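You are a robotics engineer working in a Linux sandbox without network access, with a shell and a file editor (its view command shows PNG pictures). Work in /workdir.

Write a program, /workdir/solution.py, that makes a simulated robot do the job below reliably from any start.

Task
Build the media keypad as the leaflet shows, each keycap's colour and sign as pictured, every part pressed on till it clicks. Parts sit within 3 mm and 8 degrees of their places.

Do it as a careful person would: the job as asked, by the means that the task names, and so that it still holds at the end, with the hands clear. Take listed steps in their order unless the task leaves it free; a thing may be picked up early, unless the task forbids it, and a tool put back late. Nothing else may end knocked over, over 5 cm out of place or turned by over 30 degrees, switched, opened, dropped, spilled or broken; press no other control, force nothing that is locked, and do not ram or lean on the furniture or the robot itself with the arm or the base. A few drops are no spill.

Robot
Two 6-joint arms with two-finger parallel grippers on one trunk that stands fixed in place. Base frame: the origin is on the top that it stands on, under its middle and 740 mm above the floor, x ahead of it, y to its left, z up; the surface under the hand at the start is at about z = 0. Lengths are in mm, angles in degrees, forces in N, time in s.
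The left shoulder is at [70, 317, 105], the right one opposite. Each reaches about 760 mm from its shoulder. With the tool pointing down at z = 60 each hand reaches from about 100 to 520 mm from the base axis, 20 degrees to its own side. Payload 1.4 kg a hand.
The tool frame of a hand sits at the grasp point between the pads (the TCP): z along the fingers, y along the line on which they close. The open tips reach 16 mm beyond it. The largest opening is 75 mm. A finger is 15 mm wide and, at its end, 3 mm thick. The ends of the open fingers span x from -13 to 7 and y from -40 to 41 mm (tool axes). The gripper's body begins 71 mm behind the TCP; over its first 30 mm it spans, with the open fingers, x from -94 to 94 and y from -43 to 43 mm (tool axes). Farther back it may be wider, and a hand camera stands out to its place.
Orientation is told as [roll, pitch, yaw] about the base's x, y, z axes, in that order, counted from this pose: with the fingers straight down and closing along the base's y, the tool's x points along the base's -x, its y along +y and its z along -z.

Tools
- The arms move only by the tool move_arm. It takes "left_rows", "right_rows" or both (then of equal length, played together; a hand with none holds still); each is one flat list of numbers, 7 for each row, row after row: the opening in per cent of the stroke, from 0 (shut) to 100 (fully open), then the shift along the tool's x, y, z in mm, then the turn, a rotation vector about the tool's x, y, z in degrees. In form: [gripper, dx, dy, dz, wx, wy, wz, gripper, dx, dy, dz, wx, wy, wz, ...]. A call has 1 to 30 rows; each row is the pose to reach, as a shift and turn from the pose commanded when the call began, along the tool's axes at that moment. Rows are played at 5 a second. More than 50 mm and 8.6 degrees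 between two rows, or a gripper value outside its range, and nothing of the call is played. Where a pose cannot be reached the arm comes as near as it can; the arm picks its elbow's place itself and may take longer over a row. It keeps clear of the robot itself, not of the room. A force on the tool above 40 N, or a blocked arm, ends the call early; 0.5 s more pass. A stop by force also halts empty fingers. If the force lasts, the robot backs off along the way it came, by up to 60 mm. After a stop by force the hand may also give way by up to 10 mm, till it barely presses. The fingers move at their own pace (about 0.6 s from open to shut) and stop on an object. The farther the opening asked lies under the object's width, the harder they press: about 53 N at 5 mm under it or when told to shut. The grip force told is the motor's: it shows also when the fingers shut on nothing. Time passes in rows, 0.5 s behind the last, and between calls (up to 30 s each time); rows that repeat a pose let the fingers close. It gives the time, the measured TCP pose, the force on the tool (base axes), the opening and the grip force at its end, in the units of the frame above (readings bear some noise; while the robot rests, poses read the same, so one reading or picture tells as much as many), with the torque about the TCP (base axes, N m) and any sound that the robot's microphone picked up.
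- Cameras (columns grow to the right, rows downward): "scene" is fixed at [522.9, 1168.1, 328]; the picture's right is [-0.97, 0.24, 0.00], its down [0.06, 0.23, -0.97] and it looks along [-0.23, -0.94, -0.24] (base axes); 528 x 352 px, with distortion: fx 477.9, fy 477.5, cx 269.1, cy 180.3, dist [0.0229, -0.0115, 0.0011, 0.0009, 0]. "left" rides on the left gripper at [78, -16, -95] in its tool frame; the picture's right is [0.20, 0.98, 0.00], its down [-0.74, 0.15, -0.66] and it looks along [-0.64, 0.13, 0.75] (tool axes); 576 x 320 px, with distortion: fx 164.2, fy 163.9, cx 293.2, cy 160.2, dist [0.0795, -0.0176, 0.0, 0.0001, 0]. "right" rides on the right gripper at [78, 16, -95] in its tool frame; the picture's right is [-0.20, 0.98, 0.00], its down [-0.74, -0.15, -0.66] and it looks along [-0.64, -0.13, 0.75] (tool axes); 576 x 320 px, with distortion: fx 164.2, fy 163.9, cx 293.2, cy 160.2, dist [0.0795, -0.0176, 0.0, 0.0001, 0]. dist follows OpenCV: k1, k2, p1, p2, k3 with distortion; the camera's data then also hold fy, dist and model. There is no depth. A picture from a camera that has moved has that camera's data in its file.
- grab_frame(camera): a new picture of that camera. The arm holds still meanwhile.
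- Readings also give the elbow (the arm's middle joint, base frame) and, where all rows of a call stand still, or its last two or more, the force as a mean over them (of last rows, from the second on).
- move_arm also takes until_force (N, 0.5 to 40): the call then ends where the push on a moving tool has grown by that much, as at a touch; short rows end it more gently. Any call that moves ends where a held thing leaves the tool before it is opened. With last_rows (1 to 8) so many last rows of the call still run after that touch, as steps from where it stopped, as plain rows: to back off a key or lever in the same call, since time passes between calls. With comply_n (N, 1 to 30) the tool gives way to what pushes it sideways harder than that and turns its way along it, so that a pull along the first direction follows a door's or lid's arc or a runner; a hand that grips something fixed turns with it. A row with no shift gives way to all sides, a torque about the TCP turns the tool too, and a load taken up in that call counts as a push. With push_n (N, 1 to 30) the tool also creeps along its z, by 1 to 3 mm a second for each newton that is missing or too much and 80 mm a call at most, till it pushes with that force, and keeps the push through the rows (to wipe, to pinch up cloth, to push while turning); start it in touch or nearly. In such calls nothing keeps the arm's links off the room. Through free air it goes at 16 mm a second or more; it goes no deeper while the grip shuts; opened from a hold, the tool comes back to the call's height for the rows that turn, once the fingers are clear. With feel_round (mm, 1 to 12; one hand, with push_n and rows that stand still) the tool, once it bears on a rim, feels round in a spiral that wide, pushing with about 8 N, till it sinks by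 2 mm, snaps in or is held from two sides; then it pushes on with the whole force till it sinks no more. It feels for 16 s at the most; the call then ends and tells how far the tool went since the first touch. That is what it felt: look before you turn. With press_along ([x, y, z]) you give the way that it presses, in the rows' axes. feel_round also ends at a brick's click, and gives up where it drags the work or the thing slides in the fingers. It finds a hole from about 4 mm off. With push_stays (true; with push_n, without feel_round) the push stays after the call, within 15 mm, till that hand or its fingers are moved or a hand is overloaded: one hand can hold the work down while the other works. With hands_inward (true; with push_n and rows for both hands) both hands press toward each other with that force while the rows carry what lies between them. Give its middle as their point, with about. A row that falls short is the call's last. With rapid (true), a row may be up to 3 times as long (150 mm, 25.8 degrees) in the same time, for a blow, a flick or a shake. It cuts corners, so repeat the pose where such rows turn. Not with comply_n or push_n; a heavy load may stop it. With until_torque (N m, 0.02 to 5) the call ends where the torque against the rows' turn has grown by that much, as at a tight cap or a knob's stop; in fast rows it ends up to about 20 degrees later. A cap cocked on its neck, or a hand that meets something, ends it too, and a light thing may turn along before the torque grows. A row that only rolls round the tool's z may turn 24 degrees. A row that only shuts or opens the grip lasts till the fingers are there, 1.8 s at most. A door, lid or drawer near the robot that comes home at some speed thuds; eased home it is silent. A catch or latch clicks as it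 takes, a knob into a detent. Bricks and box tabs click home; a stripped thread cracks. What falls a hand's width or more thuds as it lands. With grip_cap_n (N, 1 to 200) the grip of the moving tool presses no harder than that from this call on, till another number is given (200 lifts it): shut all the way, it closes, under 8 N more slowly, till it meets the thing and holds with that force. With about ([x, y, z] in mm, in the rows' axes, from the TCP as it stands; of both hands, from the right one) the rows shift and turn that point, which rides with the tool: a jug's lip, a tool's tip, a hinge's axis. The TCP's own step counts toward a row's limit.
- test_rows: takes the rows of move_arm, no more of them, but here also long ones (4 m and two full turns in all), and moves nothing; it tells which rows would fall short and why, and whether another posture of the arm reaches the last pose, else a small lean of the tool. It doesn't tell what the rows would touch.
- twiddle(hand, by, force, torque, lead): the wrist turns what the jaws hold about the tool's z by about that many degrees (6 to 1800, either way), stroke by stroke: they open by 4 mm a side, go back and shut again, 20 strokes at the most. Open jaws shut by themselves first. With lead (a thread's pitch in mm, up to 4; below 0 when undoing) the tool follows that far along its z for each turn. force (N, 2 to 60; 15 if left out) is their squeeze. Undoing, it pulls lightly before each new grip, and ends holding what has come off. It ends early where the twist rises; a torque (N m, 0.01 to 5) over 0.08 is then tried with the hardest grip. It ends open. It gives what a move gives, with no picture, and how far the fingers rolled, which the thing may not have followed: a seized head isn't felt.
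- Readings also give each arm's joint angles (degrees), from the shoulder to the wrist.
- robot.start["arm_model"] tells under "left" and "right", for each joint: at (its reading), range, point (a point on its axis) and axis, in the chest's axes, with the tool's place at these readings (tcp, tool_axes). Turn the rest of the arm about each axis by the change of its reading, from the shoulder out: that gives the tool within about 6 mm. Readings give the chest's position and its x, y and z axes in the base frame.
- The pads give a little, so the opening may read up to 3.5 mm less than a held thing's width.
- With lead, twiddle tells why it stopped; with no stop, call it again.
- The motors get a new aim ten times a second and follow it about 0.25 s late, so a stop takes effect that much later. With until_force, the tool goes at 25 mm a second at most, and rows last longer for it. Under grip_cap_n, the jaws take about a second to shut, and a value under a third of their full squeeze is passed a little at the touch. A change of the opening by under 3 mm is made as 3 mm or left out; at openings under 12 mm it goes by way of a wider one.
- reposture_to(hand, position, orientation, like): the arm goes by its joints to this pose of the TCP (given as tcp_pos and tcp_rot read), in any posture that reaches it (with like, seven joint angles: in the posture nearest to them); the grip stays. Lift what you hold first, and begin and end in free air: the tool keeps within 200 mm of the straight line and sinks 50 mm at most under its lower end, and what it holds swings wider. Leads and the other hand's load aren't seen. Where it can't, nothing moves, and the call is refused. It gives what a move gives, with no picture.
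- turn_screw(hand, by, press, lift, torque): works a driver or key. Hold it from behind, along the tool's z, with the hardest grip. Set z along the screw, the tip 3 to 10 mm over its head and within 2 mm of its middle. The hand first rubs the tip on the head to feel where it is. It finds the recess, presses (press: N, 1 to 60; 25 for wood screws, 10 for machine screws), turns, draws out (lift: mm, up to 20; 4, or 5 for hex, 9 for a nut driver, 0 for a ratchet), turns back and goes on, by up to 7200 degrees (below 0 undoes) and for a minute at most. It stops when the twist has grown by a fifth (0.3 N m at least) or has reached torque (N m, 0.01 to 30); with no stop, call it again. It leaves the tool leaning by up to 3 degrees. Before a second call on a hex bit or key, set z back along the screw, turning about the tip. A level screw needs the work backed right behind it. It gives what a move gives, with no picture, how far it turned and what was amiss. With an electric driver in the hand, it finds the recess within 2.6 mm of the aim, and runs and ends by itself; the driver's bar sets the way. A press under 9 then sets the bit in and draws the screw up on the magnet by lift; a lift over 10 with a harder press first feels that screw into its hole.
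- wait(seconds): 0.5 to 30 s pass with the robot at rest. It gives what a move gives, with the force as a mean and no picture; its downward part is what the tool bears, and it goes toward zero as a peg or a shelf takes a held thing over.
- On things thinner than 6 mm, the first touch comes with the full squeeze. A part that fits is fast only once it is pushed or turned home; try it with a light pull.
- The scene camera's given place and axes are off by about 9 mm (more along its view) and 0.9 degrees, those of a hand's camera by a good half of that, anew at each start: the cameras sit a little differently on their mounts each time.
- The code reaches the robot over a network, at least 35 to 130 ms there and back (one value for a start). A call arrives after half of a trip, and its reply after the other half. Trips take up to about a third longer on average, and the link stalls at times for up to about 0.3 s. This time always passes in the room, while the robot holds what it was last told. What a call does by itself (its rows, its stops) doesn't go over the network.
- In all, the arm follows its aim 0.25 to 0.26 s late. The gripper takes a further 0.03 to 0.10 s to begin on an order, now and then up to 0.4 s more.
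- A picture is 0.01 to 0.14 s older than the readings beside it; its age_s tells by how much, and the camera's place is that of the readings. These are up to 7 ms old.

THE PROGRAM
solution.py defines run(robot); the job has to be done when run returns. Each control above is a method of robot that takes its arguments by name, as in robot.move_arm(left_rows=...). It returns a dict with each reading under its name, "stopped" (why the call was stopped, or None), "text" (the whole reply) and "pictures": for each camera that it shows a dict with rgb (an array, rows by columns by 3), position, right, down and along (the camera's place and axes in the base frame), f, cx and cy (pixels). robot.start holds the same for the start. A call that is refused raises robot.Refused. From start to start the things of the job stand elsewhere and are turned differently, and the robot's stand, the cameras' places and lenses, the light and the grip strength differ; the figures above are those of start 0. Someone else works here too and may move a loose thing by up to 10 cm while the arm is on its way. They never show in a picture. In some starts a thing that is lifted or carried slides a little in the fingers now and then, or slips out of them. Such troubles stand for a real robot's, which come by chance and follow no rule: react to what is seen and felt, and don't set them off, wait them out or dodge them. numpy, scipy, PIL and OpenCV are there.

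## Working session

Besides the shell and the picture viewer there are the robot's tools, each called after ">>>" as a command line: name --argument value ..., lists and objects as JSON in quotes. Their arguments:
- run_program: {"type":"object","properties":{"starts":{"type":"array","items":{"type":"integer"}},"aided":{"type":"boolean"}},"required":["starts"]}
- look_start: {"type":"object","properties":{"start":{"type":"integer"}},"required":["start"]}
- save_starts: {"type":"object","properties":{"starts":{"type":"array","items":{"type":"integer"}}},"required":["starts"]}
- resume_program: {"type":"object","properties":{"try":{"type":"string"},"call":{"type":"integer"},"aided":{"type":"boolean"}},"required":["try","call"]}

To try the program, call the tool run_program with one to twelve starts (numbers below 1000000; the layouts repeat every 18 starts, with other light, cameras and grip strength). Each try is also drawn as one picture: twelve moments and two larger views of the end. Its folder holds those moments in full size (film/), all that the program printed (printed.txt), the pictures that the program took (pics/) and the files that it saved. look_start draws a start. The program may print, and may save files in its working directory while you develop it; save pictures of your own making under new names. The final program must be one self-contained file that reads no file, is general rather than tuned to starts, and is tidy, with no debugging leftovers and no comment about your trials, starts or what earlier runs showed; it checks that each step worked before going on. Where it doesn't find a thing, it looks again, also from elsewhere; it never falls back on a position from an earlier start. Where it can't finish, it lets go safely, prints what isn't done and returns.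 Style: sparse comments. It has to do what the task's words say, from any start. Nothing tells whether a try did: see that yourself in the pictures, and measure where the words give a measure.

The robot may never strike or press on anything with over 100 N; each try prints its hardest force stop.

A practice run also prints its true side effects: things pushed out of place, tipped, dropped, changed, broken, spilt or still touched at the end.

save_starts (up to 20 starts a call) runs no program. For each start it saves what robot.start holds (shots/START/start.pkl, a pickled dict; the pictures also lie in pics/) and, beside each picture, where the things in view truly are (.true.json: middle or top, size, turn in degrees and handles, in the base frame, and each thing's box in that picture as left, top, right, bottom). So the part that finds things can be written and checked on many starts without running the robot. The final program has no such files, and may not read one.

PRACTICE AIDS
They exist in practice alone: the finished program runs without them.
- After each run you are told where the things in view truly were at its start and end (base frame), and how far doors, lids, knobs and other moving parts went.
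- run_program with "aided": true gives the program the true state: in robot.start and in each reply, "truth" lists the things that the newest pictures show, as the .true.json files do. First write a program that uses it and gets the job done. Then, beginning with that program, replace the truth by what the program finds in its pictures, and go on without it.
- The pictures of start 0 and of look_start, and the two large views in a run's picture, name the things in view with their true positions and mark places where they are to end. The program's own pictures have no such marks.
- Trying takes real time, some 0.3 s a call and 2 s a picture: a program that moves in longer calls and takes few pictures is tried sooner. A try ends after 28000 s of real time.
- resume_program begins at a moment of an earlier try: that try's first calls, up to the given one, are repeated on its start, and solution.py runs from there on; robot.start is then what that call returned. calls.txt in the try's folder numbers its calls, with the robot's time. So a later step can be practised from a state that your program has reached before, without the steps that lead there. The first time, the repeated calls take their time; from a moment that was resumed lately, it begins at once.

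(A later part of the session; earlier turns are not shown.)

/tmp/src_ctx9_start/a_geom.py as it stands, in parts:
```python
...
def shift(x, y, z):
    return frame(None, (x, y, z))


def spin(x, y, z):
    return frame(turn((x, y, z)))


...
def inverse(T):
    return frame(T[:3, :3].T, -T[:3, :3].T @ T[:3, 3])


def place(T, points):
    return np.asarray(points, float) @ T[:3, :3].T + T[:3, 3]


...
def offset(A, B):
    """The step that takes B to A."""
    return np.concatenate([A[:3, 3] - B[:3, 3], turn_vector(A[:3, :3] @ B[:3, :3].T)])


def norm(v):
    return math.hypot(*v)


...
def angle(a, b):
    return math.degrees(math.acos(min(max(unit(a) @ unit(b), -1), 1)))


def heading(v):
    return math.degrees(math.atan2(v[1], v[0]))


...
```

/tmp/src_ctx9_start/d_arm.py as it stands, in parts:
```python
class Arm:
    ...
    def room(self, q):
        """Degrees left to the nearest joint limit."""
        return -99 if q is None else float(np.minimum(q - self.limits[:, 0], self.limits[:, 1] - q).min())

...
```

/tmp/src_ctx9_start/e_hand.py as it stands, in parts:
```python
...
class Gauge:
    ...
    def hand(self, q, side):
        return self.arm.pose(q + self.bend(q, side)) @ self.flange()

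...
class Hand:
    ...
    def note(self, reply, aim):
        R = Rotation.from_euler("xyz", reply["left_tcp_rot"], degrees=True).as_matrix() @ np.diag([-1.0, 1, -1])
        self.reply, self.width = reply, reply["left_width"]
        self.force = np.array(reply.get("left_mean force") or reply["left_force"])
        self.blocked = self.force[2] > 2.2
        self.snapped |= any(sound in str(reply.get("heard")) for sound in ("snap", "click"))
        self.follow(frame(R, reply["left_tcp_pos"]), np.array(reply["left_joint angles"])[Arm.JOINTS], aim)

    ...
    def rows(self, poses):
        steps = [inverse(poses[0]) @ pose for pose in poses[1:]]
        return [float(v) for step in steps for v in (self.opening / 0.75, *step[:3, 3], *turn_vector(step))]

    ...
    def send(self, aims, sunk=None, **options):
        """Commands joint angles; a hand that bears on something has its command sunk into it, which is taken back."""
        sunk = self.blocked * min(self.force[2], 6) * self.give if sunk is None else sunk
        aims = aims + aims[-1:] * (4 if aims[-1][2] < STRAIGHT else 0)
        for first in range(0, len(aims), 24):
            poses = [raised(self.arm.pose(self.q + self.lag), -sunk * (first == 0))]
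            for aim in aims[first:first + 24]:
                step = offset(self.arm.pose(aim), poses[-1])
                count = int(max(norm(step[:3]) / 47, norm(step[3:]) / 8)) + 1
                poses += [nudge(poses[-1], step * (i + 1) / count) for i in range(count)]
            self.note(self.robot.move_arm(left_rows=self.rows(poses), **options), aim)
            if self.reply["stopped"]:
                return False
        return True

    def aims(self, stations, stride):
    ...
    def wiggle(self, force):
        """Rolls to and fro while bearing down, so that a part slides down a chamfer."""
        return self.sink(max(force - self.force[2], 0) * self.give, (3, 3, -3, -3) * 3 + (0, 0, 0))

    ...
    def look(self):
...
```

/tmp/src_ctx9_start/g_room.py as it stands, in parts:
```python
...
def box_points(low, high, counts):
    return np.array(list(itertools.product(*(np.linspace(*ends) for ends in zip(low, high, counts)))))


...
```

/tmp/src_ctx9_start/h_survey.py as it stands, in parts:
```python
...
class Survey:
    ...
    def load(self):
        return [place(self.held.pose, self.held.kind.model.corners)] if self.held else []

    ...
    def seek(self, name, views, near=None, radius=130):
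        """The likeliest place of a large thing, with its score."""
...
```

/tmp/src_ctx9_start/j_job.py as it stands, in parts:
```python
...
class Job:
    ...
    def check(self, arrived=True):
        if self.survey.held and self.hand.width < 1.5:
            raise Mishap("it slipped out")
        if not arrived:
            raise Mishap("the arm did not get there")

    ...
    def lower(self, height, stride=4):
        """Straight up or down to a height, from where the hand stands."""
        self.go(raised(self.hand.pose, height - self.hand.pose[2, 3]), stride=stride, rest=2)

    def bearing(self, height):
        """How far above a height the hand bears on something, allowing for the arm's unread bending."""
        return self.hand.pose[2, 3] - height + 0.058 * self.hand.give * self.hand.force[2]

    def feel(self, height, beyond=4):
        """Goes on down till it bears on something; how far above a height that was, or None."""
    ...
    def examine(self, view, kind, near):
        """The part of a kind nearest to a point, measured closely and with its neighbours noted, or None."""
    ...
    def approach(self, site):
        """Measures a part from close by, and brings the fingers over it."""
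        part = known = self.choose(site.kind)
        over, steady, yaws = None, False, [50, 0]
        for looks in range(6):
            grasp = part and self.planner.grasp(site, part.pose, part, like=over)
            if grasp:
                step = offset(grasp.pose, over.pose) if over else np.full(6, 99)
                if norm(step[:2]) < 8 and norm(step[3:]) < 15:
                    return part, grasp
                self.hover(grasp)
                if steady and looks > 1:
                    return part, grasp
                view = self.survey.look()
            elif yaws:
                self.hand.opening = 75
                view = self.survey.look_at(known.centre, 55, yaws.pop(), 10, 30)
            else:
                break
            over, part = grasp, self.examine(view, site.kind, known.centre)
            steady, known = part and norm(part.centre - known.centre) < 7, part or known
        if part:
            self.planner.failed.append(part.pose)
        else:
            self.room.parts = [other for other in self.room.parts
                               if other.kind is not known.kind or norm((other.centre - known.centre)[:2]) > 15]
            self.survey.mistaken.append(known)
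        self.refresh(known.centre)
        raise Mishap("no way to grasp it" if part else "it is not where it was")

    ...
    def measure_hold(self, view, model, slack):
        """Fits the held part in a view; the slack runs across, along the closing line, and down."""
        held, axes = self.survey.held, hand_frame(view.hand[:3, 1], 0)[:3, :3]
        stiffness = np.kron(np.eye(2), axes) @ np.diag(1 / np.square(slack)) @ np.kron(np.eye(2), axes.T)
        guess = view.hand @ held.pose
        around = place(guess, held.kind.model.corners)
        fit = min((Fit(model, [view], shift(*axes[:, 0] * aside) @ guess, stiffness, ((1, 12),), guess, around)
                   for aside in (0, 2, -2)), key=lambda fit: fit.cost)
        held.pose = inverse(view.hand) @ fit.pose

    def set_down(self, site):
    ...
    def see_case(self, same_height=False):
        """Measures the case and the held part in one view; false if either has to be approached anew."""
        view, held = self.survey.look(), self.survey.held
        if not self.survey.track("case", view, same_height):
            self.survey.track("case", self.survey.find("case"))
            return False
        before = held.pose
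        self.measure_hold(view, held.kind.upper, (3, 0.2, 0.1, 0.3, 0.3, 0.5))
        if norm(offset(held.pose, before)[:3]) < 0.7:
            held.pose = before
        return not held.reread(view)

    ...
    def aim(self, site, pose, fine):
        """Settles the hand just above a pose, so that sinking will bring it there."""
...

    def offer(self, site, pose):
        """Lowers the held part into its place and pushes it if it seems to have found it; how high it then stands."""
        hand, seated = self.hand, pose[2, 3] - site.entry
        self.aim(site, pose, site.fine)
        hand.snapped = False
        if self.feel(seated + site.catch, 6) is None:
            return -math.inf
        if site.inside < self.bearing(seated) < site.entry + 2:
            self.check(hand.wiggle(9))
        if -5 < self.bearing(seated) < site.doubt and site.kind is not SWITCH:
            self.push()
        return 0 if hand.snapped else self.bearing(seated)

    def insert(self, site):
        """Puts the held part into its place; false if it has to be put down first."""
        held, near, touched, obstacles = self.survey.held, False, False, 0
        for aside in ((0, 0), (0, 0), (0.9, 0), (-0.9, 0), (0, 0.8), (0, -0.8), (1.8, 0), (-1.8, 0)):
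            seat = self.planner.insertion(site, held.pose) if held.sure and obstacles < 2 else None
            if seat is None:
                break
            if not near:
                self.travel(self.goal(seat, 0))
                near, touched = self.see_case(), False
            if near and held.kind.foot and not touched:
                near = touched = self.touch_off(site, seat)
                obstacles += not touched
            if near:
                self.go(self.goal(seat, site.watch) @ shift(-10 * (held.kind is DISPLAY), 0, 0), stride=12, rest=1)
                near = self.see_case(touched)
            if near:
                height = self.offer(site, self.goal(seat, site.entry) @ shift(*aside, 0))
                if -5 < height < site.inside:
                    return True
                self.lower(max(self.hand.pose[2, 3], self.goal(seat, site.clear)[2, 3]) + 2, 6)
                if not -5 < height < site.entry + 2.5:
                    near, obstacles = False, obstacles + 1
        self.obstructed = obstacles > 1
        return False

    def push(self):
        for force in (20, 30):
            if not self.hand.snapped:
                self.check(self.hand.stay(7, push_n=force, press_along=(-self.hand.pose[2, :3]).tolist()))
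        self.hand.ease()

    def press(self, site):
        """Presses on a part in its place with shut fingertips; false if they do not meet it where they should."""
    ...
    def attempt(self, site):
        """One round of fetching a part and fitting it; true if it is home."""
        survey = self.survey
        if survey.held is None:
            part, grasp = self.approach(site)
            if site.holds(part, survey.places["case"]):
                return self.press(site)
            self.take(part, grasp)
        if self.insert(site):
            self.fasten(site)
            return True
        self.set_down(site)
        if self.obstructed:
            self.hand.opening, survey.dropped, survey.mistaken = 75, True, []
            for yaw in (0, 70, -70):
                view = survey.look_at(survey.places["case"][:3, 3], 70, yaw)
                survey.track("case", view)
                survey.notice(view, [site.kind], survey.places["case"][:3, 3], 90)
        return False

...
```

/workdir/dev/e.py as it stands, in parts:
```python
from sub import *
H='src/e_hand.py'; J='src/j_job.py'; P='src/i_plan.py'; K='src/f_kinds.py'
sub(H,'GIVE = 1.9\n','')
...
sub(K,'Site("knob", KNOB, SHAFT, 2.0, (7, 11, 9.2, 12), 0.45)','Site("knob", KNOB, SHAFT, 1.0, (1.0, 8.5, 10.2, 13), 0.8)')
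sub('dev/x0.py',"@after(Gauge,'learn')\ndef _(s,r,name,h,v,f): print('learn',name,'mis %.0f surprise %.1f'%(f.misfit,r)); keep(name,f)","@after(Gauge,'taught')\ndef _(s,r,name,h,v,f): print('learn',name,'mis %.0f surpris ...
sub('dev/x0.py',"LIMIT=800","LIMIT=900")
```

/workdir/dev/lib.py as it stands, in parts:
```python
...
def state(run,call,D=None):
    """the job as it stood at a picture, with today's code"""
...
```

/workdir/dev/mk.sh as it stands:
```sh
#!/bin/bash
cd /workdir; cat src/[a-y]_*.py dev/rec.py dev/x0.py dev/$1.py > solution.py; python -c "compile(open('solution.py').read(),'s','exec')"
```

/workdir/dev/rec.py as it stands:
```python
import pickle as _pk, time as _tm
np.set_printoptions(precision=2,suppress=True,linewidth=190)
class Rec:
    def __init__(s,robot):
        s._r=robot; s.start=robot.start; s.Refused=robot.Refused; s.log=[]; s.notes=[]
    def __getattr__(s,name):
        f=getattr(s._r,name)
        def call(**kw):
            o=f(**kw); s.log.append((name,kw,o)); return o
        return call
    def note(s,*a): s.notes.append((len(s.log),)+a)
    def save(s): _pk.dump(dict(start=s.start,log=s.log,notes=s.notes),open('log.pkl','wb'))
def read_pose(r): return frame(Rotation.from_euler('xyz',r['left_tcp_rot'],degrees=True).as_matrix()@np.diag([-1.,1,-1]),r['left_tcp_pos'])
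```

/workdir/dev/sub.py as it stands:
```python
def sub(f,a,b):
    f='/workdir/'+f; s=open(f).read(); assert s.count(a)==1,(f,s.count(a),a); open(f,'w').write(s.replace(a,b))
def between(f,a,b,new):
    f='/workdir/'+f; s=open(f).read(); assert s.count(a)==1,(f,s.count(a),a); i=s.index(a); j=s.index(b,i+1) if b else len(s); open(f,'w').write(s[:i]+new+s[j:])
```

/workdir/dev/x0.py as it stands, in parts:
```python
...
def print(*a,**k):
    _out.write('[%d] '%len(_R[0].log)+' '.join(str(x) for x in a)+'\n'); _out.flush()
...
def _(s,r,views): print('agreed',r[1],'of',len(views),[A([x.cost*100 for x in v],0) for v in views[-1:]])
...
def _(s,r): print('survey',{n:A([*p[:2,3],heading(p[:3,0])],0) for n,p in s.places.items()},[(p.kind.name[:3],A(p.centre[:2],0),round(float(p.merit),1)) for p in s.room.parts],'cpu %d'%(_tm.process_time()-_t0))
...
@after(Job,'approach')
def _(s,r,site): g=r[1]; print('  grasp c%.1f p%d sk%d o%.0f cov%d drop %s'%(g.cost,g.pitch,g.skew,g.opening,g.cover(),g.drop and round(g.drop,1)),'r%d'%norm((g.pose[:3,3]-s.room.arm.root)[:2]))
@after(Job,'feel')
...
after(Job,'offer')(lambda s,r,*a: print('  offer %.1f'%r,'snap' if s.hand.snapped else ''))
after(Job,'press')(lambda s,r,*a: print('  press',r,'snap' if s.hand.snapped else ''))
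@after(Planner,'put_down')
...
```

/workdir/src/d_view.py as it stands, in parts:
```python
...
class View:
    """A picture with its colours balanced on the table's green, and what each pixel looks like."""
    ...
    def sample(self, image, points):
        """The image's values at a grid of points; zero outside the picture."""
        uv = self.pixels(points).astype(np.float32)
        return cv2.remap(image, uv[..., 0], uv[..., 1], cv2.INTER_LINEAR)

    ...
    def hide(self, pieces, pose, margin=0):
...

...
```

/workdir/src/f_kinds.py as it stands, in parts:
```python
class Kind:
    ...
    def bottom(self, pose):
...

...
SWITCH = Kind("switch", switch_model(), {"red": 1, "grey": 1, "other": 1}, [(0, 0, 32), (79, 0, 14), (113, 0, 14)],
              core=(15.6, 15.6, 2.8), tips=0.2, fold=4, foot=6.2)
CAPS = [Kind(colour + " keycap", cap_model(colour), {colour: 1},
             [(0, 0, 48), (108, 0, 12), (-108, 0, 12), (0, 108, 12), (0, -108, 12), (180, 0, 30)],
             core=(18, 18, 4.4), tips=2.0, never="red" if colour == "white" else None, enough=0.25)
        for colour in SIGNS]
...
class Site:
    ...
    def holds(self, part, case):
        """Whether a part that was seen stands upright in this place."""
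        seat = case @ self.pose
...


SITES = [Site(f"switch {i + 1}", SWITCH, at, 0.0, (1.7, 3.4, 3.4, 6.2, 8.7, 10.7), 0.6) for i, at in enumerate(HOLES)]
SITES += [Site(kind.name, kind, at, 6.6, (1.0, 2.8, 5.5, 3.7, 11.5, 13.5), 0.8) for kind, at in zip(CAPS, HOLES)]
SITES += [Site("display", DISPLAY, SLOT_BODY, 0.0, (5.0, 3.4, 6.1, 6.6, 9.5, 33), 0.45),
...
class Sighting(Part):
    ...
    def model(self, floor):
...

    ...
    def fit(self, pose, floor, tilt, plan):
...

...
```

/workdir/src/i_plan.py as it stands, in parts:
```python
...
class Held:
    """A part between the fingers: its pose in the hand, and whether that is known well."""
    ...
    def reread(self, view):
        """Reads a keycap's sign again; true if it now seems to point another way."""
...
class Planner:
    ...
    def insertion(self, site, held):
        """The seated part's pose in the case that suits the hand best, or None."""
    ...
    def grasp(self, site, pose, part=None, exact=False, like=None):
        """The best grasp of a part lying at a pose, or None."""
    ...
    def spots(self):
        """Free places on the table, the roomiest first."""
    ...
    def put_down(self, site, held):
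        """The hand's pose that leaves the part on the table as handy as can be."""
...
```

```bash
cd /workdir/dev && cat > t70.py <<'E'
from lib import *
run=sys.argv[1]; D=V.load(run); cs=[n[0] for n in D['notes'] if n[1]=='state']; call=min(cs,key=lambda c:abs(c-int(sys.argv[2])))
J,v=state(run,call,D); S=J.survey; S.green[:]=0; S.green[14:150,0:130]=1
S.hand.clears=lambda p: True; S.room.parts=[]
rng=np.random.default_rng(0)
for si,ri in ((12,2),(12,3),(12,5),(12,6),(6,1),(6,5),(0,1),(0,2),(13,1),(13,2)):
    site=SITES[si]; k=site.kind; res=[]
    for n in range(4):
        J.planner.left=[]; spot=J.planner.spots()[n%2]
        pose=shift(*spot)@spin(0,0,rng.uniform(0,360))@k.rests[ri]; pose=shift(0,0,-k.bottom(pose))@pose; tr_=[]
        for step in range(5):
            g=J.planner.grasp(site,pose)
            if g is None: tr_.append('none'); break
            held=Held(k,g.held(g.pose,pose))
            if J.planner.insertion(site,held.pose) is not None: tr_.append('OK'); break
            try: hp,pose=J.planner.put_down(site,held)
            except Stuck: tr_.append('stuck'); break
            J.planner.left.append(hp); tr_.append('p%d>%d>%d'%(g.pitch,angle((hp@held.pose)[:3,2],Z),angle(pose[:3,2],Z)))
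        res.append(' '.join(tr_))
    print(k.name,ri,' | '.join(res),flush=True)
E
timeout 560 python t70.py 030_start150 566
```

```text
display 2 p-21>28>24 OK | p-14>30>24 OK | p-21>28>24 OK | p34>21>23 OK
display 3 p-14>83>90 p-34>11>23 OK | p-14>83>90 p-34>11>24 OK | p-34>11>23 OK | p-21>83>89 p-34>10>24 OK
display 5 p-34>101>90 p-14>36>24 OK | p45>101>90 p-21>29>24 OK | p40>106>90 p-21>28>24 OK | p45>101>90 p-21>29>24 OK
display 6 p-34>15>24 OK | p-14>36>24 OK | p-34>15>24 OK | p-14>36>24 OK
blue keycap 1 p40>34>0 OK | p-21>46>0 OK | p-14>107>107 p-34>33>0 OK | p-14>108>108 p-34>33>0 OK
blue keycap 5 p-34>106>107 p-34>33>0 OK | p-34>106>107 p-34>33>0 OK | p-34>106>107 p-34>33>0 OK | p-34>106>107 p-34>33>0 OK
switch 1 p-28>10>0 OK | p-14>19>0 OK | p-28>10>0 OK | p34>10>0 OK
switch 2 p-34>79>79 p-14>20>0 OK | p-34>79>79 p-14>19>0 OK | p-34>79>79 p-14>19>0 OK | p-14>78>78 p-14>19>0 OK
knob 1 p-34>15>0 OK | p-34>15>0 OK | p-28>21>0 OK | p-14>30>0 OK
knob 2 p-34>101>90 p-34>16>0 OK | p-34>101>90 p-34>15>0 OK | p-34>101>90 p-34>16>0 OK | p-34>101>90 p-34>15>0 OK
```

```bash
cd /workdir && diff -rq /tmp/src_ctx9_start src; grep -n "burnt" src/d_view.py; grep -n "basins\|tumbled or" src/f_kinds.py; grep -n "doubt" src/*.py | cut -c1-150
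```

```text
Files /tmp/src_ctx9_start/b_models.py and src/b_models.py differ
Files /tmp/src_ctx9_start/d_view.py and src/d_view.py differ
Files /tmp/src_ctx9_start/f_kinds.py and src/f_kinds.py differ
Files /tmp/src_ctx9_start/i_plan.py and src/i_plan.py differ
26:        burnt = ramp(picture["rgb"][..., 0] / 255, 0.94, 0.99) * ramp(-abs(tones(self.rgb)[1] - 0.36), -0.14, -0.09)
27:        self.rgb[..., 0] += burnt * np.maximum(1.8 * self.rgb[..., 1] - self.rgb[..., 0], 0)
12:        self.basins = [((spin(roll, pitch, 0) @ spin(0, 0, a))[2, :3], span)
32:        doubt, up = min(((angle(pose[2, :3], up) / span, up) for up, span in self.basins), key=lambda basin: basin[0])
119:        self.rests, self.votes = kind.rests if tumbled or kind.foot else kind.rests[:1], np.zeros(4)
src/c_fit.py:138:            doubtful = alike * {"stripe": 1, "white": 0.7}.get(name, 0)
src/c_fit.py:139:            self.suited[name] = ((1 - self.bare) * (1.1 * alike - 0.1) + self.bare * (doubtful - 1)) * self.valid
src/c_fit.py:219:        self.doubt = np.sqrt(np.diag(np.linalg.inv(self.information + 1e-4 * np.eye(6))))
src/f_kinds.py:31:        """The pose it falls into when let go on the table, and a doubt that is under 1 where that is sure."""
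src/f_kinds.py:32:        doubt, up = min(((angle(pose[2, :3], up) / span, up) for up, span in self.basins), key=lambda basin: basin[0])
src/f_kinds.py:34:        return shift(0, 0, -self.bottom(pose)) @ pose, doubt
src/f_kinds.py:82:        self.catch, self.inside, self.doubt, self.entry, self.clear, self.watch = heights
src/i_plan.py:164:                    rest, doubt = kind.settled(pose @ held.pose)
src/i_plan.py:165:                    if (tried < 2 and doubt < 1 and self.room.headroom(blocks, place(pose, BODY), 8) > 8
src/i_plan.py:171:                        cost = rank + 5 * doubt + abs(yaw) / 60 + 2 * again + (after.cost if after else 30)
src/j_job.py:245:        if -5 < self.bearing(seated) < site.doubt and site.kind is not SWITCH:
```

```bash
cd /workdir && cat > /tmp/e2.py <<'E'
import sys; sys.path.insert(0,'/workdir/dev')
from sub import *
f='src/j_job.py'
sub(f,'''        """Measures a part from close by, and brings the fingers over it."""''',
'''        """Measures a part from close by and brings the fingers over it; there is no grasp if it stands in its place."""''')
sub(f,'''            steady, known = part and''','''            if part and site.holds(part, self.survey.places["case"]):
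                return part, None
            steady, known = part and''')
sub(f,'''            if site.holds(part, survey.places["case"]):
                return self.press(site)''','''            if grasp is None:
                return self.press(site)''')
sub(f,'''        held.pose = inverse(view.hand) @ fit.pose
''','''        held.pose, step = inverse(view.hand) @ fit.pose, offset(fit.pose, guess)
        held.sure &= abs(step[5]) < 2.7 and (norm(step[:2]) < 5 or model is held.kind.model)
''')
between(f,'    def offer(self, site, pose):','    def insert(self','''    def offer(self, site, pose, again):
        """Lowers the held part into its place and pushes it if it seems to have found it; how high it then stands."""
        hand, seated = self.hand, pose[2, 3] - site.entry
        self.aim(site, pose, site.fine)
        hand.snapped = False
        if self.feel(seated + site.catch, 6) is None:
            return -math.inf
        if site.kind is SWITCH:
            again = False
        if (-5 if again else site.inside) < self.bearing(seated) < site.entry + 2:
            self.check(hand.wiggle(9))
        height = self.bearing(seated)
        if -5 < height < site.doubt and site.kind is not SWITCH:
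            self.push()
            hand.snapped = hand.snapped or self.tug(site)
        return height

    def tug(self, site):
        """Pulls lightly at the held part; true if the case comes up with it."""
        held, height, before = self.survey.held, self.hand.pose[2, 3], self.survey.look()
        self.lower(height + 8)
        after = self.survey.look()
        plate = place(self.survey.places["case"] @ shift(*site.at, 2), box_points((-28, -28, 0), (28, 28, 0), (50, 50, 1)))
        for view in (before, after):
            view.hide(held.kind.model.pieces, view.hand @ held.pose, 3)
        shown = (before.sample(before.valid, plate[None]) * after.sample(after.valid, plate[None]))[..., None]
        seen = before.sample(before.rgb, plate[None])
        followed, stayed = (np.abs((view.sample(after.rgb, plate[None]) - seen) * shown).sum() for view in (before, after))
        if followed < stayed:
            self.lower(height)
        return followed < stayed

''')
sub(f,'''        for aside in ((0, 0), (0, 0), (0.9, 0), (-0.9, 0), (0, 0.8), (0, -0.8), (1.8, 0), (-1.8, 0)):''',
'''        for tries, aside in enumerate(((0, 0), (0, 0), (0.9, 0), (-0.9, 0), (0, 0.8), (0, -0.8), (1.8, 0), (-1.8, 0))):''')
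sub(f,'''@ shift(*aside, 0))
                if -5 < height < site.inside:''','''@ shift(*aside, 0), tries > 0)
                if self.hand.snapped or site.kind is SWITCH and -5 < height < site.inside:''')
sub(f,'''        return not held.reread(view)''','''        return not held.reread(view) and held.sure''')
sub(f,'''        if site.kind is SWITCH:
            again = False
        if (-5 if again else site.inside) <''','''        if (-5 if again and site.kind is not SWITCH else site.inside) <''')
sub('src/f_kinds.py','(1.0, 2.8, 5.5, 3.7, 11.5, 13.5)','(1.0, 1.9, 5.5, 3.7, 11.5, 13.5)')
sub('src/e_hand.py','''            self.note(self.robot.move_arm(left_rows=self.rows(poses), **options), aim)
''','''            try:
                self.note(self.robot.move_arm(left_rows=self.rows(poses), **options), aim)
            except self.robot.Refused:
                return False
''')
sub('src/c_fit.py','''        self.doubt = np.sqrt(np.diag(np.linalg.inv(self.information + 1e-4 * np.eye(6))))
''','')
sub('dev/x0.py',"def _(s,r,site): g=r[1]; print(","def _(s,r,site): g=r[1]; print('  stands in place') if g is None else print(")
sub('dev/x0.py',"after(Job,'press')","after(Job,'tug')(lambda s,r,*a: print('  TUG',r))\nafter(Job,'press')")
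E
python /tmp/e2.py; cat src/d_arm.py | sed -n 1,66p; cat dev/f2.py dev/f3.py dev/f4.py; cat dev/ins.py
```

```text
class Arm:
    """Kinematics of the left arm, from the robot's own description."""

    JOINTS = [0, 1, 3, 4, 5, 6]

    def __init__(self, start):
        model, chest = start["arm_model"]["left"], np.array(start["chest position"])
        self.rest, self.limits, self.points, self.axes = (
            np.array(model[key], float)[self.JOINTS] for key in ("at", "range", "point", "axis"))
        self.points += chest
        self.axes /= np.linalg.norm(self.axes, axis=1, keepdims=True)
        self.tool = frame(squared(np.array(model["tool_axes"]).T), model["tcp"] + chest)
        self.root = self.points[0] * (1, 1, 0)
        gap = self.points[4] - self.points[5]
        self.wrist = place(inverse(self.tool), self.points[5] + self.axes[5] * (gap @ self.axes[5]))
        self.length = np.linalg.norm(np.diff([*self.points[1:4], place(self.tool, self.wrist)], axis=0), axis=1).sum()

    def chain(self, q):
        """The tool's pose, and a point and the direction of each joint's axis."""
        R, t = np.eye(3), np.zeros(3)
        points, axes = np.empty((6, 3)), np.empty((6, 3))
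        for i, step in enumerate(self.axes * (q - self.rest)[:, None]):
            points[i], axes[i] = R @ self.points[i] + t, R @ self.axes[i]
            R = R @ turn(step)
            t = points[i] - R @ self.points[i]
        return frame(R, t) @ self.tool, points, axes

    def pose(self, q):
        return self.chain(q)[0]

    def rates(self, q, point=None):
        """The tool's pose, and how a point on it shifts and turns for a degree of each joint."""
        T, points, axes = self.chain(q)
        return T, np.vstack([np.radians(cross(axes, (T[:3, 3] if point is None else point) - points)).T, axes.T])

    def solve(self, T, near=None):
        """Joint angles for a pose, or None if it lies beyond the arm's length."""
        if norm(place(T, self.wrist) - self.points[1]) > self.length:
            return None
        if near is None:
            swung = heading(place(T, self.wrist) - self.root) - heading(place(self.tool, self.wrist) - self.root)
            near = np.array([self.rest[0] + wrap(swung) * self.axes[0, 2], 35, 120, 50, 90, 0])
            near[5] = turn_vector(T[:3, :3] @ self.pose(near)[:3, :3].T) @ self.chain(near)[2][5]
        q = np.array(near, float)
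        for _ in range(25):
            now, J = self.rates(q)
            error = offset(T, now)
            if norm(error) < 0.01:
                q[5] = wrap(q[5])
                return q
            step = np.linalg.solve(J.T @ J + 1e-4 * np.eye(6), J.T @ error)
            q += step * min(1, 25 / np.abs(step).max())
        return None

    def room(self, q):
        """Degrees left to the nearest joint limit."""
        return -99 if q is None else float(np.minimum(q - self.limits[:, 0], self.limits[:, 1] - q).min())

    def weight(self, q):
        """Gravity's torque at each joint."""
        T, p, axes = self.chain(q)
        centres = np.array([(p[1] + p[2]) / 2, (p[2] + p[3]) / 2, p[3], p[5], place(T, (-44, 0, -95))])
        loads = np.triu(np.ones((6, 5)), -1) * [1.4, 1.0, 0.5, 0.4, 0.7] * 9.81e-3
        return (cross(loads @ centres - loads.sum(1)[:, None] * p, -Z) * axes).sum(1)


def work(job):
    SITES[:]=[SITES[i] for i in (0,1,6,7,12,13)]; job.work()
LIMIT=300
OFF={'switch 1':(3,0),'switch 2':(0,3),'blue keycap':(3.5,0),'green keycap':(-2,3),'display':(1,2.5),'knob':(2,2)}
def insert(self,site):
    held, hand, places = self.survey.held, self.hand, self.survey.places
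    def goal(height,o=(0,0)): return places["case"] @ shift(*o,height) @ seat @ inverse(held.pose)
    seat = self.planner.insertion(site, held.pose) if held.sure else None
    if seat is None: return False
    self.travel(goal(0)); self.see_case()
    self.go(goal(site.clear + 2), rest=1); view=self.see_case(); self.follow_hold(view)
    o=OFF[site.name]
    for height in sorted({site.clear, site.entry + 1.8}, reverse=True):
        self.go(goal(height,o)); hand.settle(goal(height,o), 0.45, 1.0, 7)
    hand.snapped=False
    self.go(goal(site.entry-4,o), stride=4, rest=1, touching=True)
    t=hand.reply['time']
    hand.stay(5,push_n=16,feel_round=5); print('TEXT',hand.reply['time']-t,[l for l in hand.reply['text'].split('\n') if not l.startswith(('left_','right_','chest','time'))])
    self.follow_hold(self.survey.look()); self.survey.track('case',self.survey.views[-1])
    self.fasten(site); return True
Job.insert=insert
def work(job):
    SITES[:]=[SITES[i] for i in (0,1,6,7,12,13)]; job.work()
def work(job):
    h=job.hand; arm=h.arm; rng=np.random.default_rng(1); out=[]
    q0=arm.solve(shift(230,130,90)@spin(0,0,-45)@DOWN); h.send(h.aims([arm.solve(shift(300,300,120)@DOWN),q0],30))
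    T0=arm.pose(h.q+h.lag)
    while len(out)<650:
        r=rng.uniform(85,210); hd=rng.uniform(-85,-15); p=arm.root+turn(Z*hd)@X*r+Z*rng.uniform(15,100)
        cl=turn(Z*(hd+rng.uniform(-120,120)))@Y
        T=shift(*p)@hand_frame(cl,rng.uniform(-36,36)); q=arm.solve(T)
        if arm.room(q)<1: continue
        d=Block(shift(*arm.root),(-1,-1,0),(1,1,165),0).gap(place(T,OUTLINE))
        if not 45<d<115: continue
        s=inverse(T0)@T; o=h.robot.test_rows(left_rows=[40.,*map(float,s[:3,3]),*map(float,turn_vector(s))])
        out.append((q,T,o['text']))
    _pk.dump(out,open('env.pkl','wb'))
import sys,glob,re
for d in sorted(glob.glob('/workdir/runs/%s_*'%sys.argv[1])):
    s=d[-3:]+':'
    for l in open(d+'/out.txt'):
        m=re.match(r'\[(\d+)\] (.*)',l)
        if not m: continue
        c,t=m.group(1),m.group(2).strip()
        if t.startswith('=='): s+=' |'+(t.split()[2] if 'switch' in t else t[3:5])
        elif t.startswith('touch off'): s+=' t'+(t.split()[-1][:-1] if 'True' in t else 'FAIL')
        elif t.startswith('offer'): s+=' '+('*' if 'snap' in t else t.split()[1])
        elif t.startswith('press'): s+='*' if 'snap' in t else ' p'+t.split()[1]
        elif t.startswith('put down'): s+=' v'
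        elif 'trying again' in t: s+=' !%s@%s'%(t.split(': ')[1].split(';')[0].split()[-1],c)
        elif t.startswith('SIGN'): s+=' SIGN'
        elif t.startswith('!!') and 'None' not in t.split()[1]: s+=' STOP@'+c
        elif t.startswith(('Stopped','Not fit','The key','LIMIT','Trace')): s+=' '+t[:40]
    print(s[:int(sys.argv[2]) if len(sys.argv)>2 else 420])
```

```bash
cd /workdir
cd dev && cat > t71.py <<'E'
from lib import *
D=V.load('030_start151')
for c in (12,16,22,24,36):
    J,v=state('030_start151',c,D); S=J.survey
    sc,p=S.seek('holder',[v]); print(c,round(sc,2),p[:2,3],heading(p[:3,0]))
D=V.load('030_start157')
for c,near in ((568,(217,342)),(573,(216,343)),(591,(312,458)),(594,(312,458)),(596,(312,458))):
    J,v=state('030_start157',c,D); S=J.survey; S.dropped=True
    p=J.examine(v,CAPS[0],np.r_[near,5.0]); print(c,p and (p.centre,angle(p.pose[:3,2],Z),p.merit,p.leans),[(t['centre'],t['tilt']) for t in v.truth if 'blue' in t['name']])
E
python t71.py; cd ..; dev/mk.sh f1
```

```text
12 0.88 [478.3 466.5] 45.0
16 0.87 [477.8 466.5] 45.0
22 0.93 [471.8 462. ] 46.0
24 0.89 [474.8 465. ] 45.00000000000001
36 0.9 [474.8 463.5] 46.00000000000001
568 (array([216.65, 342.28,   8.05]), 112.26798411609012, np.float64(0.45819228989510263), np.False_) [([218.0, 345.0, 8.0], 114)]
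573 (array([215.95, 343.11,   8.59]), 108.9468068546216, np.float64(0.46117255207750296), np.False_) [([218.0, 345.0, 8.0], 114)]
591 (array([312.05, 459.67,   4.96]), 179.8395210390119, np.float64(0.4544966063349115), np.False_) [([314.0, 463.0, 5.0], 180)]
594 (array([312.85, 460.45,   4.98]), 178.33893199723354, np.float64(0.4241955271198373), np.False_) [([314.0, 463.0, 5.0], 180)]
596 (array([312.53, 460.46,   4.96]), 179.5128247122386, np.float64(0.44637710944217135), np.False_) [([314.0, 463.0, 5.0], 180)]
```

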